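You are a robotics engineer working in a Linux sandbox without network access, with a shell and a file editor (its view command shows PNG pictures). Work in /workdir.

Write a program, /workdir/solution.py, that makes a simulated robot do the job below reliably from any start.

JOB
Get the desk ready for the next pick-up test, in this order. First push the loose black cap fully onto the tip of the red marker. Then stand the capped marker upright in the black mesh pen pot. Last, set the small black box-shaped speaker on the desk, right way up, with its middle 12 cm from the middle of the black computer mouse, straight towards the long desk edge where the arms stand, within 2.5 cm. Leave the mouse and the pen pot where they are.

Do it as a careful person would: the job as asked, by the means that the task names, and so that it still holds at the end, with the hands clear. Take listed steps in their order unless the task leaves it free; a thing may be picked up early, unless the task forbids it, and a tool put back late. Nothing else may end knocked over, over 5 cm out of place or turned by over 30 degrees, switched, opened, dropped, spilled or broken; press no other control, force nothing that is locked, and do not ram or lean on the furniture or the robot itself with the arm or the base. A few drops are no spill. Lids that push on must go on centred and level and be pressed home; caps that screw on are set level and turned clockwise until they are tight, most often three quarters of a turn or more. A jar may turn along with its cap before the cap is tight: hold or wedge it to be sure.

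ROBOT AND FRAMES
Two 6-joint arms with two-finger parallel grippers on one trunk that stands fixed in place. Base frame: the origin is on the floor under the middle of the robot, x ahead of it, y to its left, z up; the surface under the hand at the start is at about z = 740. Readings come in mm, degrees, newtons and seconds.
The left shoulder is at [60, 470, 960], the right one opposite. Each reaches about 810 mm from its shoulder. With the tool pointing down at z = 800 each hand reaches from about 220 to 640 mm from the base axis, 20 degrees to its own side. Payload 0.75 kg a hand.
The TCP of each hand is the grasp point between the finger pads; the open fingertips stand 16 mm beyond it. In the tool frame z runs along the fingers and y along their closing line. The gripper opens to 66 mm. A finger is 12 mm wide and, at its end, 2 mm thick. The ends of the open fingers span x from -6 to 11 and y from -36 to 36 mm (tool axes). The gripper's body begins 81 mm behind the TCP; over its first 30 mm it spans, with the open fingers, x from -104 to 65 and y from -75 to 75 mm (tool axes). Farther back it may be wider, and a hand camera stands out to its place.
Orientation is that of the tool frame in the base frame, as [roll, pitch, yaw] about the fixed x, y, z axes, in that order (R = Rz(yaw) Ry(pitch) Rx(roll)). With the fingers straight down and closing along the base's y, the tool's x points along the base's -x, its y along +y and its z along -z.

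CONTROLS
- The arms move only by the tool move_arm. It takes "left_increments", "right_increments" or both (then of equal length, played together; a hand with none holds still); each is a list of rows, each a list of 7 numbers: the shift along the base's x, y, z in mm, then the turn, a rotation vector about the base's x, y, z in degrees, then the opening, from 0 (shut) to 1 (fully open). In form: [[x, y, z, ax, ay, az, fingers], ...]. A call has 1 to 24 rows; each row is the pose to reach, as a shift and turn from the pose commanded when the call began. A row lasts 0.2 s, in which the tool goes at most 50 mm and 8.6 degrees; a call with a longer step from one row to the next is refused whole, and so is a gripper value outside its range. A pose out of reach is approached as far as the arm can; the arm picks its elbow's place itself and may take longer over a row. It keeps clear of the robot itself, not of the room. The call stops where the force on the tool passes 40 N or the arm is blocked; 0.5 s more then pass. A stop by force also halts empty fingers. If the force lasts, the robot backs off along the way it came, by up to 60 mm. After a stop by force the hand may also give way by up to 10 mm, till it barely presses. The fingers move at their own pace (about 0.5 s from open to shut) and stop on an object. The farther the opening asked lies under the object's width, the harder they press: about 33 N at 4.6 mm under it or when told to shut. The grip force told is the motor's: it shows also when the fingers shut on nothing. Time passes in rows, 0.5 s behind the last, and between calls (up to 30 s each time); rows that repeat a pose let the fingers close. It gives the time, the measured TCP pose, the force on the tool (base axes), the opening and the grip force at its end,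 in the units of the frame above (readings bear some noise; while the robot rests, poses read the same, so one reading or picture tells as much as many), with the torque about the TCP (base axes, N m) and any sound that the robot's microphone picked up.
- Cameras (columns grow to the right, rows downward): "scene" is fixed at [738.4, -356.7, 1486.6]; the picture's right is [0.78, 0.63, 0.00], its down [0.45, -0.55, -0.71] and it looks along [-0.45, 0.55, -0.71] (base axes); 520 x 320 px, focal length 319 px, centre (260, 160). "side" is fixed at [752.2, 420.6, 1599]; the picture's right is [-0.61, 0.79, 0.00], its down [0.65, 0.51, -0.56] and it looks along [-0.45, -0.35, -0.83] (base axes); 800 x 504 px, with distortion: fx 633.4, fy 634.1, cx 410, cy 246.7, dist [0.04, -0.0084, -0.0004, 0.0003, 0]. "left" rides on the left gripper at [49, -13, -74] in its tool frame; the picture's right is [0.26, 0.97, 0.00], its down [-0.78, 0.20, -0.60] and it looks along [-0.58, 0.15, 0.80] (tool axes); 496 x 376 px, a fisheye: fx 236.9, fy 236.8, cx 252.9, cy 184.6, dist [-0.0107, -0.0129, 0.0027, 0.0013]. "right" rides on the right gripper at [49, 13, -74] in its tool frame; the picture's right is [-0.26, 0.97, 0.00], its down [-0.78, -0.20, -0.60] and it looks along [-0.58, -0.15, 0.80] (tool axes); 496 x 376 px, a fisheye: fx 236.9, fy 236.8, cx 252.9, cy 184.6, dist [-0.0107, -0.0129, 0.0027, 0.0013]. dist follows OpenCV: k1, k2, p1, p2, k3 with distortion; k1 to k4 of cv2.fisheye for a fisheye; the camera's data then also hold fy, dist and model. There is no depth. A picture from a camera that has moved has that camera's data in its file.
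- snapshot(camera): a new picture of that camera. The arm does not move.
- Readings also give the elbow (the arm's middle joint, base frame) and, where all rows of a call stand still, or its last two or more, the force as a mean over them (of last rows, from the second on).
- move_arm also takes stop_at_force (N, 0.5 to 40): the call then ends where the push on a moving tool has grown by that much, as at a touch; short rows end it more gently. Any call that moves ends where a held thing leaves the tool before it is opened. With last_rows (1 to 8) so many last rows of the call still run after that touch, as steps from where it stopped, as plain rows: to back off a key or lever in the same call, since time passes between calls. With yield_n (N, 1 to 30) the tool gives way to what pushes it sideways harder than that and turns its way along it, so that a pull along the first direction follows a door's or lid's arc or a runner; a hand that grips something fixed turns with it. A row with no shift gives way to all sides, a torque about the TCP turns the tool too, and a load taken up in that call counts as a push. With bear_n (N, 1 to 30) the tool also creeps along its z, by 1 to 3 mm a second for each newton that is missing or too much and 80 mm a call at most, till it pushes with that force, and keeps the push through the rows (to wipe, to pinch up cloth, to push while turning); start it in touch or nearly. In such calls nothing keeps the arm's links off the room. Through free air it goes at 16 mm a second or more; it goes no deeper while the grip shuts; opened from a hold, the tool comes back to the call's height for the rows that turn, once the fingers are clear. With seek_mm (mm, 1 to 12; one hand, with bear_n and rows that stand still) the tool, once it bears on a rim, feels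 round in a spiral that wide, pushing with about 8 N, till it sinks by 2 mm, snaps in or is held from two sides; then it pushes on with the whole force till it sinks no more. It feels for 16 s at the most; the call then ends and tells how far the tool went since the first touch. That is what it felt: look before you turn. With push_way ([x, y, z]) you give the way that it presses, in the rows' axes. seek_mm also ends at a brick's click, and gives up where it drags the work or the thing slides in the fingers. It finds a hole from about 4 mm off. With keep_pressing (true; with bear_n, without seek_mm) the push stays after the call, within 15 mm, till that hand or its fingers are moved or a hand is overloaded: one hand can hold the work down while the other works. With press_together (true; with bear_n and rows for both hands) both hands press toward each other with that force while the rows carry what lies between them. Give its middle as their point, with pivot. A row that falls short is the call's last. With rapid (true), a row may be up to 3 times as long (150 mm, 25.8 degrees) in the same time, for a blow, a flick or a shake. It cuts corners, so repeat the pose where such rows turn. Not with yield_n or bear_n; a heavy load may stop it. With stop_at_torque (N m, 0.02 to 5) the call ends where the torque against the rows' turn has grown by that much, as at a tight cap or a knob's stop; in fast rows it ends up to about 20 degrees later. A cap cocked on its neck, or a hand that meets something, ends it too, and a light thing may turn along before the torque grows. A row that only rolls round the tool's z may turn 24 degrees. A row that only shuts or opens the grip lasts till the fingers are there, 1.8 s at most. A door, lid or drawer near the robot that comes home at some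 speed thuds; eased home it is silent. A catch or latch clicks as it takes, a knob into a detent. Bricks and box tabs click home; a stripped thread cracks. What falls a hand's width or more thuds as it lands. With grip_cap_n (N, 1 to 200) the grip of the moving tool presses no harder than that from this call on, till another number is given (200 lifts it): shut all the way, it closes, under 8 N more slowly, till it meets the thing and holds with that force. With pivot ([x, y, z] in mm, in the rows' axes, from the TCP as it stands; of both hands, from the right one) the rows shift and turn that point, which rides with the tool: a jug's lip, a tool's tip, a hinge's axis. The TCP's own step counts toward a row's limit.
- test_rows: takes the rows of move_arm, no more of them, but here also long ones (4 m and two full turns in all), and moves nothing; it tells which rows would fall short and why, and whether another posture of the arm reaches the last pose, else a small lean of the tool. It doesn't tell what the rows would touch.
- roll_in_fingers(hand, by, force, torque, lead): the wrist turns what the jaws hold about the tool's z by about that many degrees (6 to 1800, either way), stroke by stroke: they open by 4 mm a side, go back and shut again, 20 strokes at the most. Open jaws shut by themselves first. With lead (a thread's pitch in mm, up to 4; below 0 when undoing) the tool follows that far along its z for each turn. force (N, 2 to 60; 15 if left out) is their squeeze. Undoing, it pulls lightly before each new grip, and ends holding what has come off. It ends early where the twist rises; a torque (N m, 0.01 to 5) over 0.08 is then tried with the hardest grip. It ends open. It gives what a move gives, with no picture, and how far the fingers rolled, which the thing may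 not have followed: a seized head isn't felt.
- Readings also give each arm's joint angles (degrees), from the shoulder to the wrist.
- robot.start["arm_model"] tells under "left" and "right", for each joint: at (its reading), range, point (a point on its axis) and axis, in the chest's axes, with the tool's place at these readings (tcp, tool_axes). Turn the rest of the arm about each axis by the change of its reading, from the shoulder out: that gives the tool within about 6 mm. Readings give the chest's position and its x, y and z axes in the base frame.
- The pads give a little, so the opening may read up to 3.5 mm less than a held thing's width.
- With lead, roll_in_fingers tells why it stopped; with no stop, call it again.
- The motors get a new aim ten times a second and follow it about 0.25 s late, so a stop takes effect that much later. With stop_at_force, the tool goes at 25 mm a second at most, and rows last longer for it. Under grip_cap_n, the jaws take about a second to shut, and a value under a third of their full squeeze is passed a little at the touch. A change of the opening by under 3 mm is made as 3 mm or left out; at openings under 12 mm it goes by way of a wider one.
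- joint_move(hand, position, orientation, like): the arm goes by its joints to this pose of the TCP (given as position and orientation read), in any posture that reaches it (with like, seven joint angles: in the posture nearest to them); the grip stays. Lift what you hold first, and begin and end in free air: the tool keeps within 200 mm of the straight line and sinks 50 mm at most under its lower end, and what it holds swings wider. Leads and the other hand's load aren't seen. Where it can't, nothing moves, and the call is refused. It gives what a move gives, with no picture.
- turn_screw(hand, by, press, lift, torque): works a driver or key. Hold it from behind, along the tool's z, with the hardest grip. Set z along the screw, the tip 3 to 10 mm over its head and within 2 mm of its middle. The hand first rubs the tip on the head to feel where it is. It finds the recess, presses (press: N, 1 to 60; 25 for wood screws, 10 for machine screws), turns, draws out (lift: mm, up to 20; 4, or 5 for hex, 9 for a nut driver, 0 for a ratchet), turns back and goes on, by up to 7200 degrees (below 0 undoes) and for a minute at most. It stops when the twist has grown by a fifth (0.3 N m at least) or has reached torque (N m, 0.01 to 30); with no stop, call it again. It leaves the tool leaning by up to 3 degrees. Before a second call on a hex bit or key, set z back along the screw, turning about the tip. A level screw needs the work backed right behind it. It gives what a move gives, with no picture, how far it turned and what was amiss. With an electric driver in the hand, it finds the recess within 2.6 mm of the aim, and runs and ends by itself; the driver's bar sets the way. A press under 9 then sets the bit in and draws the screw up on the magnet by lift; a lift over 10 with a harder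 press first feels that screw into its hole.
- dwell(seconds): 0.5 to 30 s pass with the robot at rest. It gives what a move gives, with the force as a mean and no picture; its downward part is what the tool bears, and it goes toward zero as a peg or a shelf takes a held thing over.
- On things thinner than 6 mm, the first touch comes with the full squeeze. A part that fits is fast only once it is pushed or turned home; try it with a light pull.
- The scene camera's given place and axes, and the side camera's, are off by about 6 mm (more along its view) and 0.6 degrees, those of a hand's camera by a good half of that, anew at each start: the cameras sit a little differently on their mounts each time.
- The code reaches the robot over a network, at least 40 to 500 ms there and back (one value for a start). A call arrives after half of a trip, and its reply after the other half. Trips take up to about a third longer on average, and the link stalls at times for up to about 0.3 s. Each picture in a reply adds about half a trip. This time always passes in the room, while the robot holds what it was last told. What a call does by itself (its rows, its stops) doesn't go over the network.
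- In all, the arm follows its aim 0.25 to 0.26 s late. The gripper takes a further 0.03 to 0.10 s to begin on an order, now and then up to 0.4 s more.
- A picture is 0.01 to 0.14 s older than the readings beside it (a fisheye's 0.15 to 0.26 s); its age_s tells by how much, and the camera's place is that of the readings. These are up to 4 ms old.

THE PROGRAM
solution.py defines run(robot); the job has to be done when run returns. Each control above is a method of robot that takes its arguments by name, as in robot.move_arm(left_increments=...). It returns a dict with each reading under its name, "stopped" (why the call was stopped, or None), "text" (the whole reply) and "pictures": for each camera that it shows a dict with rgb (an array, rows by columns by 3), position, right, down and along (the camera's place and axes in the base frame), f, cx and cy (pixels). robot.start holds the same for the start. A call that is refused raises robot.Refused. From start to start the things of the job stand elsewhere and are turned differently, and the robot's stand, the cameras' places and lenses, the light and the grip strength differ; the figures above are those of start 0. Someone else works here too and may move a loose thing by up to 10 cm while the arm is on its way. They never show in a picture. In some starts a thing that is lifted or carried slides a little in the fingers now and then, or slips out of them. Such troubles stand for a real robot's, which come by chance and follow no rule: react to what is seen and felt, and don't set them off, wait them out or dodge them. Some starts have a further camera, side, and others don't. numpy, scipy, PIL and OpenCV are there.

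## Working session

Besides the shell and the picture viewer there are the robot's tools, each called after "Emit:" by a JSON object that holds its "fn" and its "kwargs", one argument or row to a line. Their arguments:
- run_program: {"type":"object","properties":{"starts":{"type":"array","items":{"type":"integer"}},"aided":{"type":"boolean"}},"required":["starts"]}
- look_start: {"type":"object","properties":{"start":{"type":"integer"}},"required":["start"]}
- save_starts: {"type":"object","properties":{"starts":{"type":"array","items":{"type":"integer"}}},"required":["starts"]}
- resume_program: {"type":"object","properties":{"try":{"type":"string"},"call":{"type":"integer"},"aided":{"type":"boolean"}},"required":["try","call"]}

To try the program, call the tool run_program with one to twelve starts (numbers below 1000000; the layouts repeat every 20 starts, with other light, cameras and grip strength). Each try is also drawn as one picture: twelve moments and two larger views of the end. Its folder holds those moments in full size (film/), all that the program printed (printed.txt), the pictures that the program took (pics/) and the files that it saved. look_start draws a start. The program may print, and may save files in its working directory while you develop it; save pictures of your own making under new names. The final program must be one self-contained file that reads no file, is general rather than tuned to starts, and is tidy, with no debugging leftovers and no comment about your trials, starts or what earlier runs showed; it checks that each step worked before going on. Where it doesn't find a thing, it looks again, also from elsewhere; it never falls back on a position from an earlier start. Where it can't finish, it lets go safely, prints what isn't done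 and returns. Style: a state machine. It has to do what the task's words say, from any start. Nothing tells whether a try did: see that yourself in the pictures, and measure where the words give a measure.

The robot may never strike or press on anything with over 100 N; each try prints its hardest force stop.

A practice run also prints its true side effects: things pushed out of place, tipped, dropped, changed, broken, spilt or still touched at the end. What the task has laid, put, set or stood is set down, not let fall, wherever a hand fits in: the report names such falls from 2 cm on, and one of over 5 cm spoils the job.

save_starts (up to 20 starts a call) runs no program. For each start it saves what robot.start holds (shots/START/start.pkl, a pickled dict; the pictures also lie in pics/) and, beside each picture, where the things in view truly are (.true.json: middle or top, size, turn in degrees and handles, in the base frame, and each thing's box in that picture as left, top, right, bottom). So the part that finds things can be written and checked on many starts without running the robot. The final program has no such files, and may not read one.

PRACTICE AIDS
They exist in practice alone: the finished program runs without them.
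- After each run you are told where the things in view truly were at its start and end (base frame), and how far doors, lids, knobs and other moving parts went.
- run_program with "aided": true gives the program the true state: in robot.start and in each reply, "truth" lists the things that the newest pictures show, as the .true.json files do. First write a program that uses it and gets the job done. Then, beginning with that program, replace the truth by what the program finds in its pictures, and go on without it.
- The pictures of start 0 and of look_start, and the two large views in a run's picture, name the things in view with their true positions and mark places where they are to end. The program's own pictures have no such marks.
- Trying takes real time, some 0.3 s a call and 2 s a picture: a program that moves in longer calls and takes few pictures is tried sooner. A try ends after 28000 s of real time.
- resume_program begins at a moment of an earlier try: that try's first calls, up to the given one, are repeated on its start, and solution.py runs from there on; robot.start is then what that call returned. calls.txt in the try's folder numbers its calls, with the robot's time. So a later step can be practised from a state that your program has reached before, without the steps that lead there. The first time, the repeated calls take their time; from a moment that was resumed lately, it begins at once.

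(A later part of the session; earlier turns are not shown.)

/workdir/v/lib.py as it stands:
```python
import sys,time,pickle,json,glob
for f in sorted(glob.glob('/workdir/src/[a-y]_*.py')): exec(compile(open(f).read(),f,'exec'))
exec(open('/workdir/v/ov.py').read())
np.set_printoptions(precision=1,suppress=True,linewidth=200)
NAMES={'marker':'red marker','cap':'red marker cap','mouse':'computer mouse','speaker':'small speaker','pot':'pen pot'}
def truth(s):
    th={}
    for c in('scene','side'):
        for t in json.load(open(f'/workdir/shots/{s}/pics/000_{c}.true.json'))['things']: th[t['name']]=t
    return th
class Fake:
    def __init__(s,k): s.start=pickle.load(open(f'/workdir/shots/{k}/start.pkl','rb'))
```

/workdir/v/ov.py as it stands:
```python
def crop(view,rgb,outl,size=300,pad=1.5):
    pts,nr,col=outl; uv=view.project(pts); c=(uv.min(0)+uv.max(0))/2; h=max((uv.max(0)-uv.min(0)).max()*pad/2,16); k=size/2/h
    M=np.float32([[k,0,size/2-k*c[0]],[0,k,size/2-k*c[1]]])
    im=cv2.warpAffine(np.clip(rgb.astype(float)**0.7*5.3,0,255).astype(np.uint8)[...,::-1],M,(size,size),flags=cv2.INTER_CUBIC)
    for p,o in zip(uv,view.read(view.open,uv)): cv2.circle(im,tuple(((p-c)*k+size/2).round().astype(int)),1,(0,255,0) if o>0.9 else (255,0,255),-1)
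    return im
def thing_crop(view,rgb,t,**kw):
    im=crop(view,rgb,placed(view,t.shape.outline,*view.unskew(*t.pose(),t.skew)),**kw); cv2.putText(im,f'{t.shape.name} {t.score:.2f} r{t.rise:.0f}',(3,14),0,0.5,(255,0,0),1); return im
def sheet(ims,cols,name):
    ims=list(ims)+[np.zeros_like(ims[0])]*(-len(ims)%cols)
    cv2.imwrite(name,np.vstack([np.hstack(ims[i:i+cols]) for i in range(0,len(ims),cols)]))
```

```bash
cd /workdir; cat src/h_job.py; cat v/trace.py v/ed.py
```

```text
# ---------------------------------------------------------------- the job

SPEAKER_OFFSET = np.array([-120.0, 0])      # from the mouse, towards the desk's edge at the robot
LOOKOUTS = [(480, 110), (600, 40), (400, 20), (560, 220)]
MOST_TROUBLES, MOST_PICKS = 5, 24


@dataclass
class Route:
    """How a thing gets into a hand: `arm` takes it, and sets it down for the `takers` if there are any."""
    cost: float
    name: str
    arm: Arm
    grips: Grips
    takers: list = None


class Job:
    """The state machine: each state is a method that gives the next one, or None at the end."""

    def __init__(self, robot):
        self.robot = robot
        self.body = Body(robot)
        self.arms = self.body.arms
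        self.eyes = Eyes(self.body)
        self.things, self.picks, self.join = {}, [], None
        self.capped = self.stood = self.placed = False

    def run(self):
        state, troubles = self.begin, 0
        while state:
            try:
                state = state()
            except (Trouble, self.robot.Refused) as trouble:
                print(f'{state.__name__}: {trouble}')
                troubles += 1
                state = self.recover if troubles < MOST_TROUBLES and len(self.picks) < MOST_PICKS else self.give_up
        steps = {'capping the marker': self.capped, 'standing the marker in the pot': self.stood,
                 'setting the speaker down before the mouse': self.placed}
        undone = [step for step, done in steps.items() if not done]
        print('Not done: ' + '; '.join(undone) if undone else 'The desk is ready.')

    # ---- states

    def begin(self):
        pictures = self.robot.start['pictures']
        for arm in self.arms:
            self.eyes.calibrate(arm, pictures[arm.name])
        self.things = self.eyes.survey(self.on_desk(), pictures)
        return self.survey if self.needed() - set(self.things) else self.choose

    def survey(self):
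        """Look at the whole desk, from other places too if need be, and judge what is done."""
        found = {}
        for lookout in LOOKOUTS:
            for arm in sorted(self.arms, key=lambda a: not a.held):
                self.withdraw(arm, lookout if lookout[1] > 100 or arm.side > 0 else (lookout[0], 250))
            found = {**found, **self.eyes.survey(self.on_desk())}
            self.things.update(found)
            if self.capped and not self.holder('marker') and 'pot' in found:
                self.stood = self.eyes.red_in(found['pot']) and not ('marker' in found and found['marker'].score > 0.5)
            if self.stood:
                self.things.pop('marker', None)
            missing = self.needed() - set(found)
            if not missing:
                self.placed = self.stood and not self.holder('speaker') and norm(
                    found['speaker'].xy - found['mouse'].xy - SPEAKER_OFFSET) < 14
                return self.choose
        raise Trouble('not in sight: ' + ', '.join(sorted(missing)))

    def choose(self):
        if not self.capped:
            return self.cap_marker if self.holder('marker') and self.holder('cap') else self.fetch_parts
        if not self.stood:
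            return self.stand_marker if self.holder('marker') else self.fetch_marker
        if not self.placed:
            return self.place_speaker if self.holder('speaker') else self.fetch_speaker
        return None

    def fetch_parts(self):
        """Take the next step towards having the marker in one hand and the cap in the other."""
        plans = []
        for holder, capper in (self.arms, self.arms[::-1]):
            if self.holder('marker') in (None, holder) and self.holder('cap') in (None, capper):
                plans.append([self.route(name, [arm], sequel) for name, arm, sequel in (
                    ('marker', holder, lambda arm, held: 0),
                    ('cap', capper, lambda arm, held: self.standing(arm, with_cap_on(held)).cost)) if not arm.held])
        routes = min(plans, key=lambda plan: sum(route.cost for route in plan))
        return self.take(min(routes, key=lambda route: not route.takers))

    def fetch_marker(self):
        return self.take(self.route('marker', self.arms, lambda arm, held: self.standing(arm, held).cost))

    def fetch_speaker(self):
        return self.take(self.route('speaker', self.arms, lambda arm, held: self.delivery(arm, held).cost))

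    def cap_marker(self):
        body, holder, capper = self.body, self.holder('marker'), self.holder('cap')
        holding, capping = plan_meeting(holder, capper, self.others(), self.eyes)
        if not np.isfinite(holding.cost):
            raise Trouble('the hands cannot meet')
        body.travel(capper, capping.position - 50 * capping.axes @ capper.held.axes[:, 0], capping.axes, self.others())
        body.travel(holder, holding.position, holding.axes, self.others())
        body.settle(holder, holding.position, holding.axes, within=4)
        body.reach(capper, capping.position, capping.axes, within=4)
        self.join = Join(body, self.eyes, holder, capper)
        self.join.align()
        self.join.slide_on()
        self.join.press()
        capper.held = with_cap_on(Held(CAP, *self.join.in_fingers(1, self.join.values)))
        self.capped, self.join = True, None
        body.fingers(holder, 40)
        body.glide(holder, holder.position - 55 * holder.axes[:, 2], holder.axes)
        self.eyes.check_hold(capper)
        return self.choose

    def stand_marker(self):
        body, arm = self.body, self.holder('marker')
        self.withdraw(body.other(arm))
        pose = self.feasible(self.standing(arm, arm.held), 'pot')
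        outward = unit(pose.axes[:, 2] * [1, 1, 0])
        body.travel(arm, pose.position + 125 * Z - 120 * outward + 40 * np.cross(Z, outward), pose.axes, self.others())
        self.eyes.check_hold(arm)
        for within, height in ((9, 50), (6, 14)):
            pot = self.look_closely(arm, 'pot', within)
            pose = self.feasible(self.standing(arm, arm.held, pose.axes), 'pot')
            foot = pose.position + pose.axes @ (arm.held.origin - MARKER_LENGTH * arm.held.axes[:, 0])
            centred = pose.position + np.append(pot.xy - foot[:2], 0)
            if height > 20:
                body.reach(arm, centred + 118 * Z, arm.as_read(pose.axes), within=3)
            body.reach(arm, (centred if height > 20 else pose.position) + height * Z, arm.as_read(pose.axes), within=3)
        self.let_go(arm, pose, 40)
        return self.survey

    def place_speaker(self):
        arm = self.holder('speaker')
        for _ in range(3):
            mouse = self.things['mouse']
            pose = self.feasible(self.delivery(arm, arm.held), "speaker's place")
            self.body.travel(arm, pose.position + 30 * Z, arm.as_read(pose.axes), self.others())
            self.things.update(self.eyes.survey([MOUSE]))
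            if norm(self.things['mouse'].xy - mouse.xy) < 15:
                self.set_down(arm, pose)
                return self.survey
        raise Trouble('the mouse does not stay in one place')

    def recover(self):
        """Get the hands into free air."""
        join, self.join = self.join, None
        if join:
            join.draw_apart()
        for arm in self.arms:
            self.rise(arm)
        return self.survey

    def give_up(self):
        """Set down what the hands hold, as low as can be, and take them away."""
        for arm in self.arms:
            for step in (self.rise, self.put_aside, self.withdraw):
                try:
                    step(arm)
                except (Trouble, self.robot.Refused) as trouble:
                    print(f'give_up: {trouble}')

    # ---- what is where

    def holder(self, name):
        return next((arm for arm in self.arms if arm.held and arm.held.shape.name == name), None)

    def on_desk(self):
        """The shapes that may be on the desk now."""
        parts = [CAPPED] if self.capped else [MARKER, CAP] + [FALLEN_CAP] * ('cap' in self.picks)
        return [shape for shape in [MOUSE, POT, SPEAKER] + parts if not self.holder(shape.name)]

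    def needed(self):
        return {shape.name for shape in self.on_desk()} - ({'marker'} if self.stood else set())

    def others(self, *names):
        """The things on the desk, but for the named ones."""
        return [replace(thing, shape=FULL_POT) if name == 'pot' and self.stood else thing
                for name, thing in self.things.items() if name not in names]

    def look_closely(self, arm, name, within):
        thing = self.eyes.close_look(arm, self.things[name], within)
        if thing is None:
            raise Trouble(f'the {name} is not where it was')
        self.things[name] = thing
        return thing

    # ---- plans

    @staticmethod
    def feasible(pose, goal):
        if not np.isfinite(pose.cost):
            raise Trouble(f'the hand cannot get at the {goal}')
        return pose

    def standing(self, arm, held, like=None):
        return plan_standing(arm, held, self.things['pot'], self.others('pot', 'marker', 'cap'), like)

    def delivery(self, arm, held):
        return plan_delivery(arm, held, self.things['mouse'].xy + SPEAKER_OFFSET, self.others('speaker'))

    def route(self, name, arms, sequel):
        """The cheapest way to get a thing into one of some hands, counting the cost of what follows."""
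        thing, others = self.things[name], self.others(name)
        routes, sequels = [], {}
        for arm in arms:
            for pitch in GRIPS[thing.shape].pitches:
                grips = replace(GRIPS[thing.shape], pitches=(pitch,))
                pose = plan_grasp(arm, thing, grips, others)
                following = sequel(arm, pose.held)
                sequels[arm] = min(following, sequels.get(arm, np.inf))
                routes.append(Route(pose.cost + following, name, arm, grips))
        least = min(sequels.values())
        for arm in self.arms:
            cost = plan_grasp(arm, thing, any_grips(thing.shape), others).cost + 6 * bool(arm.held)
            routes.append(Route(cost + least + 7 + 4 * self.picks.count(name), name, arm, any_grips(thing.shape),
                                [taker for taker in arms if sequels[taker] < least + 2]))
        return min(routes, key=lambda route: route.cost)

    # ---- moves

    def take(self, route):
        arm = self.feasible(route, route.name).arm
        if len(self.picks) >= MOST_PICKS:
            raise Trouble('too many attempts')
        self.put_aside(arm)
        self.withdraw(self.body.other(arm))
        self.pick(arm, route.name, route.grips)
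        if route.takers:
            self.put_aside(arm, route.takers)
            self.withdraw(arm)
        return self.choose

    def pick(self, arm, name, grips):
        """Close in on a thing, looking at it twice on the way, and lift it."""
        body, others = self.body, self.others(name)
        pose = self.feasible(plan_grasp(arm, self.things[name], grips, others), name)
        arm.grip = grips.opening / FULL_OPENING
        body.travel(arm, pose.back(100), arm.as_read(pose.axes), self.others())
        for within, distance in ((9, 38), (6, 12)):
            thing = self.look_closely(arm, name, within)
            pose = self.feasible(plan_grasp(arm, thing, grips, others, pose.axes), name)
            body.reach(arm, pose.back(distance), arm.as_read(pose.axes), within=distance / 10)
        axes = arm.as_read(pose.axes)
        if thing.shape is CAP:
            body.reach(arm, pose.position, axes, step=8)
        else:
            body.reach(arm, pose.position + 5 * Z, axes, step=8)
            if thing.shape is not SPEAKER:
                body.fingers(arm, 19)
            height = body.touch_down(arm, pose.position - grips.clear * Z, axes)
            body.glide(arm, np.append(pose.position[:2], height + grips.clear + 1), axes)
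        body.fingers(arm, 0)
        self.picks.append(name)
        width = thing.shape.size[int(abs(pose.held.axes[1, 1]) > 0.5)]
        if not width - 5 < arm.opening < width + 2.5:
            body.fingers(arm, grips.opening)
            raise Trouble(f'the fingers have not closed properly on the {name}')
        arm.held = pose.held
        del self.things[name]
        body.glide(arm, arm.position + 25 * Z, arm.axes, step=12)

    def put_aside(self, arm, takers=None):
        """Set what a hand holds on bare desk."""
        if arm.held:
            self.withdraw(self.body.other(arm))
            pose = self.feasible(plan_relay(arm, arm.held, takers or [arm], self.others(), self.eyes), 'bare desk')
            self.body.travel(arm, pose.position + 25 * Z, arm.as_read(pose.axes), self.others())
            self.set_down(arm, pose)

    def set_down(self, arm, pose):
        shape = pose.held.shape
        axes = pose.axes @ pose.held.axes @ shape.axes.T
        base = pose.position + pose.axes @ pose.held.origin - axes @ shape.origin
        self.body.reach(arm, pose.position + 10 * Z, arm.as_read(pose.axes), within=2, step=12)
        self.let_go(arm, pose, GRIPS[shape].opening)
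        self.things[shape.name] = Thing(shape, base, np.degrees(np.arctan2(axes[1, 0], axes[0, 0])))

    def let_go(self, arm, pose, opening):
        """Lower a held thing till it is borne, open the fingers and draw the hand back."""
        body, axes = self.body, arm.as_read(pose.axes)
        height = body.touch_down(arm, pose.position, axes)
        body.glide(arm, np.append(pose.position[:2], height), axes, free=False)
        body.fingers(arm, opening)
        body.glide(arm, arm.position - 55 * arm.axes[:, 2] + 5 * Z, arm.axes, step=15)

    def rise(self, arm):
        """Lift a hand till it and its load are clear of the desk and the things on it."""
        centres, radii = arm.spheres()
        for lift in range(0, 150, 10):
            spheres = centres + lift * Z, radii
            if min(gap_to_room(spheres, self.others()), (spheres[0][:, 2] - radii).min() - DESK) > 20:
                break
        if lift:
            self.body.glide(arm, arm.position + lift * Z, arm.axes, step=15)

    def withdraw(self, arm, lookout=(480, 330)):
        """Take a hand out of the other's way: up to a lookout, or with its load low over bare desk."""
        pose = plan_waiting(arm, self.others(), self.eyes) if arm.held else Pose()
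        position, axes = (pose.position + 25 * Z, pose.axes) if np.isfinite(pose.cost) else arm.lookout(*lookout)
        if norm(position - arm.position) > 30:
            arm.grip = 0 if arm.held else 1
            self.body.travel(arm, position, axes, self.others())


def run(robot):
    Job(robot).run()


# ================= dev harness
import pickle, time, traceback
np.set_printoptions(precision=1, suppress=True, linewidth=200)
TN={'marker':'red marker','cap':'red marker cap','mouse':'computer mouse','speaker':'small speaker','pot':'pen pot'}
def pack(r):
    r=dict(r)
    if r.get('pictures'): r['pictures']={k:{**p,'rgb':None} for k,p in r['pictures'].items()}
    r.pop('text',0)
    return r
class Proxy:
    def __init__(s,r): s.r=r; s.start=r.start; s.Refused=r.Refused; s.log=[('start',{},pack(r.start))]; s.T={}; s.last=r.start; s.note(r.start)
    def note(s,r):
        for t in r.get('truth') or []: s.T[t['name']]=t
    def call(s,n,k):
        r=getattr(s.r,n)(**k); s.log.append((n,k,pack(r))); s.note(r)
        if n!='snapshot':
            s.last=r
            if r.get('heard'): say('   heard',r['heard'])
            if r.get('stopped'): say('   STOPPED',r['stopped'])
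        return r
    def move_arm(s,**k): return s.call('move_arm',k)
    def snapshot(s,**k): return s.call('snapshot',k)
P=None
def say(*a): QUIET or print(f'[{len(P.log)-1} {P.last["t"]:.0f}s]',*a)
def vs(th):
    t=P.T.get(TN[th.shape.name]); s=f'{th.shape.name[:3]} {th.base[:2].round()} h{th.heading:.0f} s{th.score:.2f}'
    return s+(f' e{(th.xy-t["centre"][:2]).round()}' if t else '')
def hook(cls,name,after=None,before=None):
    f=getattr(cls,name)
    def g(self,*a,**k):
        if before: before(self,*a,**k)
        r=f(self,*a,**k)
        if after: after(self,r,*a,**k)
        return r
    g.__name__=name; setattr(cls,name,g)
def rel():
    m,c=P.T.get('red marker'),P.T.get('red marker cap')
    return f'true d {norm(np.array(m["centre"])-c["centre"])-88:.0f}' if m and c else ''
for n in 'survey cap_marker stand_marker place_speaker recover give_up'.split(): hook(Job,n,before=lambda s,n=n:say('==',n))
hook(Job,'take',before=lambda s,r:say('== take',r.name,r.arm.name,f'{r.cost:.1f}',r.grips.pitches,[t.name for t in r.takers or []]))
hook(Eyes,'survey',lambda s,r,*a:say('  ',' | '.join(vs(t) for t in r.values())))
hook(Eyes,'close_look',lambda s,r,*a:say('   close',vs(r)+f' z{r.base[2]-DESK:.0f} skew {r.skew}' if r else None))
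hook(Eyes,'check_hold',lambda s,r,a:say('   hold',a.held.origin,a.held.axes[:,0]*100),lambda s,a:say('   hold before',a.held.origin,a.held.axes[:,0]*100))
hook(Eyes,'red_in',lambda s,r,*a:say('   red_in',r))
hook(Body,'touch_down',lambda s,r,a,p,x:say(f'   touch {r-p[2]:.1f}',P.last[a.name+'_wrist_force']))
hook(Body,'fingers',lambda s,r,a,o:say('   fingers',a.name,o,a.opening) if o==0 else None)
hook(Join,'look',lambda s,r,*a,**k:say('   look',' '.join(f'{x:.2f}' for x in r),'off',np.array(s.offset()),rel(),'dp',s.values[10:13],'sk',s.values[13:]))
hook(Join,'squeeze',lambda s,r,j,f:say('   squeeze',f,np.array(s.offset()),[round(float(norm(np.array(P.last[a.name+'_wrist_force']))),0) for a in s.hands]))
hook(Join,'slide_on',lambda s,r:say('   slid',np.array(s.offset())))
_follow=Body.follow
def follow(s,paths,free=True):
    _follow(s,paths,free)
    if not free and JOB.join and all(a.held for a in s.arms): say('   push',np.array(JOB.join.offset()),P.last[JOB.join.hands[1].name+'_wrist_force'])
Body.follow=follow
import glob
class End(BaseException): pass
class Replay:
    replay=1
    class Refused(Exception): pass
    def __init__(s,name,upto=10**9):
        d=glob.glob(f'/workdir/runs/{name}*')[0]; s.files={c:sorted(glob.glob(f'{d}/pics/*_{c}.png'),key=lambda f:int(f.split('/')[-1].split('_')[0])) for c in('left','right','scene','side')}
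        s.log=pickle.load(open(d+'/log.pkl','rb')); s.start=s.unpack(s.log[0][2]); s.i=0; s.upto=upto; s.rgb={}
    def unpack(s,r):
        r=dict(r)
        if r.get('pictures'): r['pictures']={k:{**p,'rgb':cv2.imread(s.files[k].pop(0))[...,::-1].copy()} for k,p in r['pictures'].items()}
        return r
    def next(s,n):
        s.i+=1
        if s.i>=len(s.log) or s.i>s.upto: raise End
        if s.log[s.i][0]!=n: print('DIVERGED at',s.i); raise End
        r=s.unpack(s.log[s.i][2])
        for k,p in (r.get('pictures') or {}).items(): s.rgb[k]=p['rgb']
        return r
    def move_arm(s,**k): return s.next('move_arm')
    def snapshot(s,**k): return s.next('snapshot')
class Resumed:
    def __init__(s,robot,name,n): s.robot=robot; s.old=Replay(name); s.n=n; s.start=s.old.start; s.Refused=robot.Refused
    def call(s,n,k):
        global QUIET
        QUIET=s.old.i<s.n-1
        return s.old.next(n) if s.old.i<s.n else getattr(s.robot,n)(**k)
    def move_arm(s,**k): return s.call('move_arm',k)
    def snapshot(s,**k): return s.call('snapshot',k)
RESUME=None; QUIET=False
def run(robot):
    global P,JOB
    if RESUME: robot=Resumed(robot,*RESUME)
    P=Proxy(robot)
    try:
        JOB=Job(P); JOB.run(); say('end')
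    except Exception: print(traceback.format_exc()[-420:] if "done" not in traceback.format_exc()[-9:] else "done")
    finally:
        if type(robot).__name__!='Replay': pickle.dump(P.log,open('log.pkl','wb'))
def sub(f,a,b):
    f='/workdir/'+(f if '/' in f else __import__('glob').glob(f'/workdir/src/{f}_*.py')[0][9:])
    s=open(f).read(); assert a in s,(f,a); open(f,'w').write(s.replace(a,b,1))
def between(f,a,z,b):
    f='/workdir/'+(f if '/' in f else __import__('glob').glob(f'/workdir/src/{f}_*.py')[0][9:])
    s=open(f).read(); i=s.index(a); j=s.index(z,i+len(a)) if z else len(s); open(f,'w').write(s[:i]+b+s[j:])
```

```bash
cd /workdir; cat dev/x3.py; ls dev v runs; cat v/q.py v/jl.py v/cl.py v/replay.py; nproc; cat runs/016_start17/printed.txt | tail -50
```

```text
RESUME=('013',114)
def exp(s):
    b=s.body; M,C=s.hands; rng=np.random.default_rng(1); Body.follow=_follow
    def lat():
        (axes,tip),(ca,mouth)=s.part(0,s.values),s.part(1,s.values); return (mouth-tip)@axes
    def wiggle(off,amp,d0,d1,period=5.3,n=23):
        axes=s.part(0,s.values)[0]; p0,tool=s.aim(d0); p1,_=s.aim(d1); k=np.arange(1,n+1)[:,None]; sh=k/n
        ang=2*np.pi*k/period; r=amp*abs(np.sin(np.pi*k/7.7))
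        path=p0+sh*(p1-p0)+off+r*(np.cos(ang)*axes[:,1]+np.sin(ang)*axes[:,2])
        b.follow({C:C.solve(path,tool)},free=False)
    def pecks(off):
        corr=np.zeros(3)
        for n in range(1,13):
            axes=s.part(0,s.values)[0]
            b.follow({C:C.solve(*map(np.array,zip(*[(lambda p,t:(p+off+axes@corr,t))(*s.aim(d)) for d in(-7,-7,-7,-9,-11,-13,-15,-17,-19)])))},free=False)
            l=lat()
            if l[0]<-16: return n
            corr[1:]-=0.3*l[1:]
        return 99
    def slow(off):
        for n in range(1,4):
            wiggle(off,2.5,-11,-17.5); b.follow({C:[C.solve(*s.aim(-19))]},free=False)
            if lat()[0]<-16: return n
        return 99
    def seek(off):
        a=s.part(0,s.values)[0][:,0]
        for n in range(1,3):
            r=P.r.move_arm(**{C.name+'_increments':[[0]*7]*10},bear_n=6,seek_mm=4,push_way=(-a).tolist())
            for A in b.arms: A.read(r)
            C.restart(); print('   seek',lat(),r['t'],[x for x in r['text'].split('\n') if 'feel' in x or 'felt' in x or 'touch' in x or 'sank' in x][:1])
            if lat()[0]<-16: return n
        return 99
    res={}
    for name,f,N in (('pecks',pecks,10),('slow',slow,6),('seek',seek,3)):
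      res[name]=[]
      for trial in range(N):
        a=2*np.pi*trial*3/8
        axes=s.part(0,s.values)[0]; off=1.0*(np.cos(a)*axes[:,1]+np.sin(a)*axes[:,2])
        p,t=s.aim(-4); b.glide(C,p,t,step=6); p,t=s.aim(-9); b.glide(C,p+off,t,step=3)
        if name=='seek': b.glide(C,*s.aim(-9)); s.look(widely=False); print('      inhand',s.values[:10]); b.glide(C,p+2*off,t)
        res[name].append(f(off))
      print(res)
    raise Exception('done')
Join.slide_on=exp
dev:
a1.py
a2.py
a3.py
a4.py
a5.py
arm.py
base.py
e1.py
e2.py
e3.py
e4.py
e5.py
e6.py
e7.py
e8.py
e9.py
geo.py
join.py
x1.py
x2.py
x3.py

runs:
002_start0
003_start0
003_start3
004_start3
005_start3
006_start3
007_start3
008_start3
009_start3
010_start3
011_start3
012_start3
013_start17
014_start17
015_start17
016_start17

v:
a.png
b.png
c.png
cl.py
ed.py
jl.py
lib.py
o0.png
o1.png
o1.py
o2.py
o5.png
o7.png
ov.py
q.py
replay.py
t1.py
t2.py
t3.py
t4.py
t5.py
t6.py
trace.py
# q.py RUN FROM TO : joints, lag and force per call
exec(open('v/replay.py').read())
name,a,b=sys.argv[1],int(sys.argv[2]),int(sys.argv[3])
_say=say
def say(*x):
    if a<=len(P.log)-1<=b: _say(*x)
_send=Body.send
def send(s,rows,**o):
    cmd={arm:arm.command.copy() for arm in rows}; q0={arm:arm.joints for arm in rows}
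    try: _send(s,rows,**o)
    finally:
        if a<=len(P.log)-1<=b:
            for arm in rows: _say(arm.name[0],len(rows[arm]),'q',arm.joints,'dq',np.array2string(arm.joints-q0[arm],precision=2),'lag',np.array2string(cmd[arm]-arm.joints,precision=2),'F',P.last[arm.name+'_wrist_force'])
Body.send=send
replay(name,b)
# jl.py RUN FROM TO [size]: overlays of join looks
exec(open('v/replay.py').read())
def say(*x): pass
ims=[]; want=[int(x) for x in sys.argv[2:]]; b=max(want)
_s=Join.sights
def sights(s):
    s.last=_s(s); s.before=s.values; return s.last
Join.sights=sights
_l=Join.look
def look(s,*x,**k):
    r=_l(s,*x,**k)
    if R.i in want:
        for k,idx in((0,(0,3)),(1,(1,2))):
            rgb=R.rgb[s.hands[k].name]; v=s.last[idx[0]].view; K=1.6
            im=cv2.resize(np.clip(rgb.astype(float)**0.7*5.3,0,255).astype(np.uint8)[...,::-1],None,fx=K,fy=K,interpolation=cv2.INTER_CUBIC)
            m=cv2.resize(v.open,im.shape[1::-1])<0.5; im[m]=(im[m]*0.7+[60,0,0]).astype(np.uint8)
            for i in idx:
                for vals,col in((s.before,(0,255,255)),(s.values,(0,255,0))):
                    for p in v.project(placed(v,s.last[i].outline,*s.last[i].pose(vals))[0]): cv2.circle(im,tuple(((p+.5)*K-.5).round().astype(int)),1,col,-1)
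            im=im[:400,190:610].copy(); cv2.putText(im,f'{R.i} {s.hands[k].name} {r[idx[0]]:.2f} {r[idx[1]]:.2f}',(3,390),0,0.5,(255,255,255),1); ims.append(im)
    return r
Join.look=look
replay(sys.argv[1],b); sheet(ims[:6],min(len(ims),4) if len(ims)<5 else 3,'v/a.png')
# cl.py RUN NAME [upto]: overlays of close looks
exec(open('v/replay.py').read())
def say(*x): pass
ims=[]
_v=Eyes.view
def view(s,*a,**k):
    s.lastview=_v(s,*a,**k); return s.lastview
Eyes.view=view
_c=Eyes.close_look
def cl(s,arm,thing,radius):
    r=_c(s,arm,thing,radius)
    if thing.shape.name in sys.argv[2].split(','):
        t=r or refine(s.lastview,thing); v=s.lastview
        im=crop(v,R.rgb[arm.name],placed(v,t.shape.outline,*v.unskew(*t.pose(),t.skew)),size=320,pad=1.8)
        cv2.putText(im,f'{R.name} {R.i} {t.score:.2f} {"" if r else "NONE"}',(3,14),0,0.5,(255,0,0),1); ims.append(im)
    return r
Eyes.close_look=cl
for n in sys.argv[1].split(','):
    Replay.name=n; replay(n,int(sys.argv[3]) if len(sys.argv)>3 else 10**9)
sheet(ims[:12],4,'v/a.png')
import sys,glob,pickle
for f in sorted(glob.glob('/workdir/src/[a-z]_*.py'))+['/workdir/v/trace.py','/workdir/v/ov.py']: exec(compile(open(f).read(),f,'exec'))
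def replay(name,upto=10**9):
    global R
    R=Replay(name,upto)
    try: run(R)
    except End: pass
    return R
2
[0 0s]    mou [ 622. -210.] h183 s1.02 e[ 7. -5.] | pot [286. 130.] h0 s1.09 e[ 2. -3.] | spe [645.  71.] h106 s1.44 e[ 5. -3.] | mar [417. -54.] h0 s1.46 e[ 4. -4.] | cap [506. -74.] h0 s0.83 e[ 6. -4.]
[0 0s] == take marker right 0.3 (28,) []
fetch_parts: the marker is not where it was
[114 208s]    look 0.54 0.64 0.40 0.15 off [-10.1   0.6   0.3] true d -11 dp [-0.3  7.  -6.7] sk [-1.9 -1.2  0.2 -0.2 -0.4  0.7]
{'pecks': [1, 1, 4, 3, 4, 2, 7, 2, 2, 4]}
{'pecks': [1, 1, 4, 3, 4, 2, 7, 2, 2, 4], 'slow': [1, 99, 1, 99, 1, 3]}
[205 449s]    look 0.51 0.63 0.31 0.10 off [-9.2  1.3  0.7] true d -11 dp [-0.7  7.1 -6.9] sk [-1.8 -1.3  0.2 -0.3 -0.4  0.9]
      inhand [-2.8 -0.4  0.4 -3.7 -0.6 -4.6 -0.7  0.2 -0.9 -0.4]
   seek [-11.9   4.2   3. ] 459.6 ['the right tool went since the first touch: [-0.2, 8.9, -6.6]']
   seek [-11.9   3.5   3.6] 464.4 ['the right tool went since the first touch: [0.6, 5.8, -2.8]']
[211 469s]    look 0.49 0.50 0.29 0.08 off [-9.3  0.4  0.4] true d -11 dp [-1.4  6.9 -7.4] sk [-1.7 -1.5  0.2 -0.3 -0.6  1.2]
      inhand [-2.7 -0.4  0.5 -3.7 -0.6 -4.7 -0.7 -0.2 -0.6 -0.4]
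   seek [-13.7  -6.    7.1] 478.1 ['the right tool went since the first touch: [-2.6, 9.3, 0.7]']
   seek [-14.1  -5.3   8.4] 484.3 ['the right tool went since the first touch: [-0.6, 6.3, -5.0]']
[217 489s]    look 0.52 0.30 0.01 0.22 off [-6.6  2.2  0.3] true d -11 dp [-1.2  6.9 -7.7] sk [-1.8 -1.4  0.1 -0.5 -0.6  1.1]
      inhand [-2.7 -0.4  0.5 -3.7 -0.6 -4.6 -0.7 -0.1 -0.7 -0.4]
   seek [-11.5   0.2  -0.5] 499.1 ['the right tool went since the first touch: [-0.9, 7.2, -3.6]']
   seek [-34.    2.4   0.6] 507.1 ['the right tool went since the first touch: [-10.5, 21.9, -10.5]']
{'pecks': [1, 1, 4, 3, 4, 2, 7, 2, 2, 4], 'slow': [1, 99, 1, 99, 1, 3], 'seek': [99, 99, 2]}
done
```

```bash
cd /workdir; cat start0/pics/000_left.json; cat v/t5.py; cat runs/012_start3/printed.txt | cut -c1-190 | head -80
```

```text
{"position": [273.9, 254.2, 1189.0], "right": [-0.2531, 0.9674, 0.0096], "down": [0.7824, 0.1988, 0.5901], "along": [0.569, 0.1568, -0.8072], "f": 236.9, "cx": 252.9, "cy": 184.6, "fy": 236.8, "dist": [-0.0107, -0.0129, 0.0027, 0.0013], "model": "fisheye", "age_s": 0.18}exec(open('v/lib.py').read())
import sys
MODEL={'marker':MARKER,'cap':CAP,'mouse':MOUSE,'speaker':SPEAKER,'pot':POT}
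def rs(r): return f'{r.name[:3]} {r.arm.name[0]} {r.cost:.1f} p{r.grips.pitches[0] if len(r.grips.pitches)==1 else "*"} {"->"+"".join(t.name[0] for t in r.takers) if r.takers else ""}'
for s in (range(20) if len(sys.argv)<2 else map(int,sys.argv[1:])):
    r=Fake(s); r.Refused=ValueError; j=Job(r); T=truth(s); t0=time.time()
    j.things={n:Thing(sh,np.r_[T[NAMES[n]]['centre'][:2],DESK],(T[NAMES[n]]['yaw']+(0 if n=='speaker' else 90)) if sh.period else 0) for n,sh in MODEL.items()}
    j.eyes.map_desk([j.eyes.view(c,r.start['pictures'][c]) for c in j.eyes.cameras],j.things)
    log=[]
    def take(route):
        arm=route.arm; log.append(rs(route))
        if not np.isfinite(route.cost): raise Trouble('inf')
        p=plan_grasp(arm,j.things[route.name],route.grips,j.others(route.name)); arm.held=p.held; del j.things[route.name]
        arm.position,arm.axes=p.position,p.axes
        if route.takers:
            p=plan_relay(arm,arm.held,route.takers,j.others(),j.eyes); shape=p.held.shape
            axes = p.axes @ p.held.axes @ shape.axes.T; base = p.position + p.axes @ p.held.origin - axes @ shape.origin
            j.things[route.name]=Thing(shape,base,np.degrees(np.arctan2(axes[1, 0], axes[0, 0]))); arm.held=None; j.picks.append(route.name)
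            log.append(f'[{p.cost:.1f} {base[:2].round()} {j.things[route.name].heading:.0f}]')
        elif route.name=='marker':
            p=plan_waiting(arm,j.others(),j.eyes); log.append(f'w{p.cost:.1f}')
    j.take=take
    try:
        while not(j.holder('marker') and j.holder('cap')) and len(log)<9: j.fetch_parts()
        M,C=j.holder('marker'),j.holder('cap'); t1=time.time()
        a,b=plan_meeting(M,C,j.others(),j.eyes); log.append(f'meet {a.cost:.1f} {(a.position+a.axes@M.held.origin).round()} {(10*a.axes@M.held.axes[:,0]).round()} {time.time()-t1:.1f}s')
        M.held=C.held=None; j.capped=j.stood=True
        while not j.holder('speaker') and len(log)<14: j.fetch_speaker()
    except Trouble as e: log.append(str(e))
    print(s,' | '.join(log),'%.0fs'%(time.time()-t0))
[0 0s]    mou [ 640. -139.] h2 s1.21 e[ 3. -2.] | pot [328. 209.] h-0 s1.27 e[ 4. -3.] | spe [647.  96.] h85 s1.30 e[ 2. -3.] | mar [418.  -3.] h0 s0.92 e[ 5. -3.] | cap [503. -23.] h-0 s1.0
[0 0s] == take marker right 0.2 (28,) []
[4 18s]    close mar [421.   0.] h0 s0.98 e[8. 0.] z1 skew [-0.8 -1.2 -0.2]
[6 20s]    close mar [417.   2.] h-0 s1.00 e[4. 2.] z-1 skew [-0.9 -0.2 -0.3]
[14 29s]    touch 3.5 [-16.5, -20.6, 18.0]
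[16 32s]    fingers right 0 10.8
[17 33s] == take cap left 1.0 (-35,) []
[21 46s]    close cap [500. -29.] h0 s0.97 e[-0. -9.] z-2 skew [-2.5  1.5  0.9]
[23 48s]    close cap [499. -27.] h0 s0.97 e[-1. -7.] z-1 skew [-2.8  2.3  0.8]
[32 58s]    fingers left 0 11.8
[33 60s] == cap_marker
[42 80s]    look 0.65 0.79 0.42 0.00 off [38.3  6.1  1.3] true d 45 dp [ 2.3  0.6 -3.8] sk [0.7 0.1 0.5 0.5 0.  0.3]
[45 82s]    look 0.65 0.75 0.58 0.09 off [25.9  4.6  0.5] true d 27 dp [ 3.   6.5 -0.9] sk [0.3 0.1 0.7 0.3 0.1 1. ]
[48 84s]    look 0.65 0.74 0.59 0.37 off [21.4  2.4  1.7] true d 21 dp [ 3.1  7.1 -1.1] sk [ 0.4  0.  -0.  -0.   0.2  1.8]
[52 88s]    look 0.65 0.79 0.70 0.58 off [10.1  1.5  1.9] true d 9 dp [ 3.   7.6 -0.1] sk [ 1.   0.2 -0.5 -0.3  0.1  2.5]
[60 95s]    look 0.64 0.77 0.73 0.54 off [1.9 0.3 0.6] true d 1 dp [ 2.5  7.5 -0.1] sk [ 1.1  0.2 -0.5 -0.4  0.2  2.7]
[68 102s]    look 0.53 0.78 0.76 0.58 off [-10.    1.9   1. ] true d -11 dp [2.8 7.4 0.5] sk [ 1.3  0.3 -0.6 -0.3  0.3  2.6]
[76 108s]    look 0.53 0.78 0.73 0.57 off [-10.    1.3   0.4] true d -10 dp [2.4 7.3 0.7] sk [ 1.4  0.5 -0.7 -0.4  0.1  2.6]
[84 115s]    look 0.53 0.78 0.68 0.57 off [-9.7  0.9  0.5] true d -10 dp [2.5 7.4 0.8] sk [ 1.4  0.5 -0.8 -0.4  0.2  2.7]
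[85 118s]    push [-24.9   1.    0.3] [-19.0, 11.9, 6.0]
[85 118s]    slid [-24.9   1.    0.3]
[86 119s]    squeeze 5 [-36.6   0.5   0.5] [14.0, 31.0]
[87 121s]    heard snap
[87 121s]    squeeze 12 [-37.5   0.3   0.4] [13.0, 27.0]
[88 123s]    squeeze 8 [-37.5   0.7   0.4] [8.0, 7.0]
[89 124s]    squeeze 0 [-37.8   0.2   0.4] [4.0, 4.0]
[91 124s]    look 0.18 0.62 0.81 0.61 off [-37.    0.    0.4] true d -38 dp [2.6 8.1 0.8] sk [ 1.3  0.4 -0.5 -0.4  0.2  2.5]
[93 128s]    hold before [0.3 0.3 7.1] [-57.5   0.5 -81.8]
[94 128s]    hold [-0.6  0.8  7.9] [-58.3   1.3 -81.2]
[94 128s] == stand_marker
[97 142s]    hold before [-0.6  0.8  7.9] [-58.3   1.3 -81.2]
[98 142s]    hold [0.4 0.1 8.8] [-58.    1.  -81.4]
[99 142s]    close pot [329. 221.] h0 s0.56 e[5. 9.] z-5 skew [1.1 0.3 3.9]
[104 148s]    close pot [324. 217.] h0 s0.59 e[-0.  5.] z-2 skew [2.3 0.6 3.1]
[106 151s]    touch -2.4 [4.3, -0.7, 13.0]
[109 155s] == survey
[115 162s]    mou [ 640. -138.] h2 s1.70 e[ 3. -1.] | pot [328. 210.] h0 s0.86 e[ 4. -2.] | spe [648.  98.] h85 s1.75 e[ 3. -1.] | mar [322.  59.] h267 s0.24 e[  -4. -130.]
[115 162s]    red_in True
[115 162s] == take speaker left 11.8 (-10, 5, -24, 20, -35, -43) ['right']
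[118 175s]    close spe [646.  97.] h82 s0.53 e[ 1. -2.] z-1 skew [-0.7  1.1  3.9]
[121 177s]    close None
fetch_speaker: the speaker is not where it was
[121 177s] == recover
[122 179s] == survey
[128 186s]    mou [ 641. -138.] h2 s1.79 e[ 4. -1.] | pot [328. 210.] h0 s0.87 e[ 4. -2.] | spe [648.  98.] h85 s1.79 e[ 3. -1.] | mar [321.  59.] h267 s0.24 e[  -5. -130.]
[128 186s]    red_in True
[128 186s] == take speaker left 11.8 (-10, 5, -24, 20, -35, -43) ['right']
[131 198s]    close spe [646.  96.] h84 s0.53 e[ 1. -3.] z-1 skew [-1.8  1.4  4.5]
[133 200s]    close spe [652.  94.] h80 s0.44 e[ 7. -5.] z-5 skew [-2.  -3.6  5.5]
[139 208s]    touch 7.9 [-26.5, 18.1, 16.4]
[141 210s]    fingers left 0 45.3
[146 219s]    touch 0.5 [-3.9, 5.3, 11.5]
[150 229s] == take speaker right 0.1 (-10,) []
[152 234s]    close spe [410. -28.] h83 s0.82 e[ 5. -4.] z-1 skew [-0.4 -1.3 -1.2]
[154 235s]    close spe [407. -25.] h84 s0.78 e[ 2. -1.] z-1 skew [ 0.6 -0.4 -1.4]
[162 245s]    touch 0.7 [-10.0, -10.5, 9.3]
[164 247s]    fingers right 0 32.2
[165 248s] == place_speaker
[170 252s]    mou [ 640. -138.] h2 s0.81 e[ 3. -1.]
[175 261s]    touch 3.0 [4.5, 3.4, 4.9]
[178 265s] == survey
[184 272s]    mou [ 641. -138.] h2 s1.83 e[ 4. -1.] | pot [328. 211.] h-0 s0.86 e[ 4. -1.] | spe [ 527. -139.] h42 s1.46 e[ 5. -1.] | mar [322.  59.] h267 s0.24 e[  -4. -130.]
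[184 272s]    red_in True
The desk is ready.
[184 272s] end
```

```bash
cd /workdir; cat runs/013_start17/printed.txt | cut -c1-170 | head -50; cat v/ov.py
```

```text
[0 0s]    mou [ 622. -210.] h183 s1.02 e[ 7. -5.] | pot [286. 130.] h0 s1.09 e[ 2. -3.] | spe [645.  71.] h106 s1.44 e[ 5. -3.] | mar [417. -54.] h0 s1.46 e[ 4. -4.] | ca
[0 0s] == take marker right 0.3 (28,) []
[4 18s]    close mar [422. -59.] h-1 s0.96 e[ 9. -9.] z-3 skew [ 0.9 -6.3  0.8]
[6 20s]    close None
fetch_parts: the marker is not where it was
[6 20s] == recover
[6 20s] == survey
[13 32s]    mou [ 618. -208.] h2 s1.91 e[ 3. -3.] | pot [286. 131.] h-0 s0.88 e[ 2. -2.] | spe [644.  72.] h105 s2.04 e[ 4. -2.] | mar [503. -21.] h2 s1.62 e[ 3. -2.] | c
[13 32s] == take marker right 7.6 (0, 15, -15, 30, -30, -42) ['left']
[17 51s]    close mar [505. -24.] h2 s0.93 e[ 5. -5.] z-0 skew [ 1.5 -5.6  1.4]
[19 53s]    close mar [505. -26.] h2 s0.96 e[ 5. -7.] z-4 skew [ 1.8 -5.9  1.7]
[28 66s]    touch 0.9 [-4.9, -5.3, 9.6]
[30 69s]    fingers right 0 10.5
[37 80s]    touch -1.0 [-5.7, -6.4, 9.1]
[42 96s] == take marker left 0.7 (28,) []
[45 102s]    close mar [439.  39.] h22 s0.93 e[6. 2.] z-2 skew [ 0.5 -4.9 -1.4]
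[47 105s]    close mar [436.  39.] h22 s0.97 e[3. 2.] z-6 skew [ 0.  -4.  -1.5]
[52 113s]    touch 4.2 [-15.5, 23.3, 15.9]
[54 116s]    fingers left 0 10.5
[55 117s] == take cap right 0.8 (-35,) []
[58 128s]    close cap [501. -80.] h0 s0.93 e[  1. -10.] z-4 skew [-1.1 -3.   2.8]
[60 131s]    close cap [499. -82.] h0 s0.97 e[ -1. -12.] z-5 skew [-0.6 -0.9  2.8]
[68 142s]    fingers right 0 11.9
[69 144s] == cap_marker
[78 167s]    look 0.66 0.65 0.37 0.00 off [39.6  6.6  3.5] true d 30 dp [ 0.7 -0.6 -1.3] sk [-0.3  0.   0.5 -0.1 -0.2 -0.6]
[81 170s]    look 0.66 0.62 0.57 0.28 off [12.4  7.3  1.7] true d 13 dp [-0.5  6.9 -8.7] sk [-1.7 -0.8  0.2  0.4  0.3  0.7]
[86 176s]    look 0.66 0.65 0.53 0.25 off [22.4  2.   0.6] true d 22 dp [-0.4  6.2 -7.8] sk [-1.5 -1.3 -0.  -0.1 -0.2  0.6]
[90 180s]    look 0.67 0.52 0.55 0.25 off [10.2  1.7  1. ] true d 9 dp [-0.3  6.4 -8. ] sk [-1.7 -1.4  0.   0.1 -0.1  0.6]
[98 190s]    look 0.61 0.63 0.50 0.22 off [2.9 0.9 0.2] true d 3 dp [-0.4  6.7 -7. ] sk [-1.9 -1.3  0.1 -0.  -0.2  0.6]
[106 199s]    look 0.52 0.55 0.39 0.15 off [-10.5   0.9   0.2] true d -12 dp [-0.3  7.1 -6.7] sk [-2.  -1.3  0.1 -0.2 -0.4  0.7]
[114 208s]    look 0.54 0.64 0.40 0.15 off [-10.1   0.6   0.3] true d -11 dp [-0.3  7.  -6.7] sk [-1.9 -1.2  0.2 -0.2 -0.4  0.7]
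[115 212s]    push [-13.3   2.7   1. ] [-14.6, -18.3, 3.1]
[116 218s]    push [-13.4   3.2   1. ] [-13.3, -14.3, 1.6]
[117 223s]    push [-13.5   6.2   1.4] [-6.1, -11.4, 2.6]
[118 229s]    push [-13.8   5.8   1. ] [-16.2, -19.0, 0.5]
cap_marker: the cap catches on the marker
[118 229s] == recover
[119 231s] == survey
[128 253s]    mou [ 618. -208.] h2 s0.90 e[ 3. -3.] | pot [285. 131.] h-0 s0.45 e[ 1. -2.] | spe [644.  72.] h105 s1.18 e[ 4. -2.]
[128 253s] == cap_marker
[138 283s]    look 0.60 0.69 0.33 0.08 off [31.3 14.7  6.6] true d 26 dp [-1.8  1.3 -4.3] sk [-1.4 -0.   0.7  0.4 -0.2 -0.3]
[142 287s]    look 0.63 0.70 0.55 0.33 off [16.3  5.2  2.5] true d 13 dp [ 1.6  4.2 -5.4] sk [-1.8 -0.3  0.4  1.3 -1.5  2.4]
[146 291s]    look 0.65 0.68 0.54 0.28 off [19.8  0.8  1.1] true d 18 dp [ 1.7  4.1 -4.4] sk [-2.2 -1.   0.1  1.2 -2.   2.4]
[150 296s]    look 0.65 0.63 0.54 0.48 off [8.4 0.6 1.5] true d 5 dp [ 1.5  5.  -4.5] sk [-2.4 -1.2  0.   1.1 -1.9  2.5]
[156 302s]    look 0.62 0.66 0.48 0.40 off [0.6 1.4 1.4] true d -2 dp [ 2.1  5.5 -4.5] sk [-2.5 -1.3  0.1  1.1 -1.7  2.7]
[160 306s]    look 0.59 0.67 0.51 0.40 off [0.8 0.4 1.2] true d -0 dp [ 2.1  5.6 -4.3] sk [-2.4 -1.4  0.   1.1 -1.7  2.7]
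[167 314s]    look 0.48 0.67 0.39 0.46 off [-11.6   0.8   0.2] true d -13 dp [ 2.2  6.1 -3.9] sk [-2.6 -1.5  0.   0.9 -1.6  2.8]
[175 324s]    look 0.51 0.70 0.39 0.49 off [-11.8   2.8   0.5] true d -12 dp [ 2.2  6.4 -3.6] sk [-2.4 -1.6  0.1  0.9 -1.5  2.8]
[183 333s]    look 0.48 0.69 0.38 0.46 off [-12.7   2.6   0.2] true d -14 dp [ 2.3  6.2 -3.9] sk [-2.4 -1.7  0.   0.8 -1.5  2.8]
[191 342s]    look 0.50 0.71 0.42 0.43 off [-10.    1.    0.4] true d -10 dp [ 2.1  6.4 -3.8] sk [-2.4 -1.6  0.   0.9 -1.4  2.8]
def crop(view,rgb,outl,size=300,pad=1.5):
    pts,nr,col=outl; uv=view.project(pts); c=(uv.min(0)+uv.max(0))/2; h=max((uv.max(0)-uv.min(0)).max()*pad/2,16); k=size/2/h
    M=np.float32([[k,0,size/2-k*c[0]],[0,k,size/2-k*c[1]]])
    im=cv2.warpAffine(np.clip(rgb.astype(float)**0.7*5.3,0,255).astype(np.uint8)[...,::-1],M,(size,size),flags=cv2.INTER_CUBIC)
    for p,o in zip(uv,view.read(view.open,uv)): cv2.circle(im,tuple(((p-c)*k+size/2).round().astype(int)),1,(0,255,0) if o>0.9 else (255,0,255),-1)
    return im
def thing_crop(view,rgb,t,**kw):
    im=crop(view,rgb,placed(view,t.shape.outline,*view.unskew(*t.pose(),t.skew)),**kw); cv2.putText(im,f'{t.shape.name} {t.score:.2f} r{t.rise:.0f}',(3,14),0,0.5,(255,0,0),1); return im
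def sheet(ims,cols,name):
    ims=list(ims)+[np.zeros_like(ims[0])]*(-len(ims)%cols)
    cv2.imwrite(name,np.vstack([np.hstack(ims[i:i+cols]) for i in range(0,len(ims),cols)]))
```

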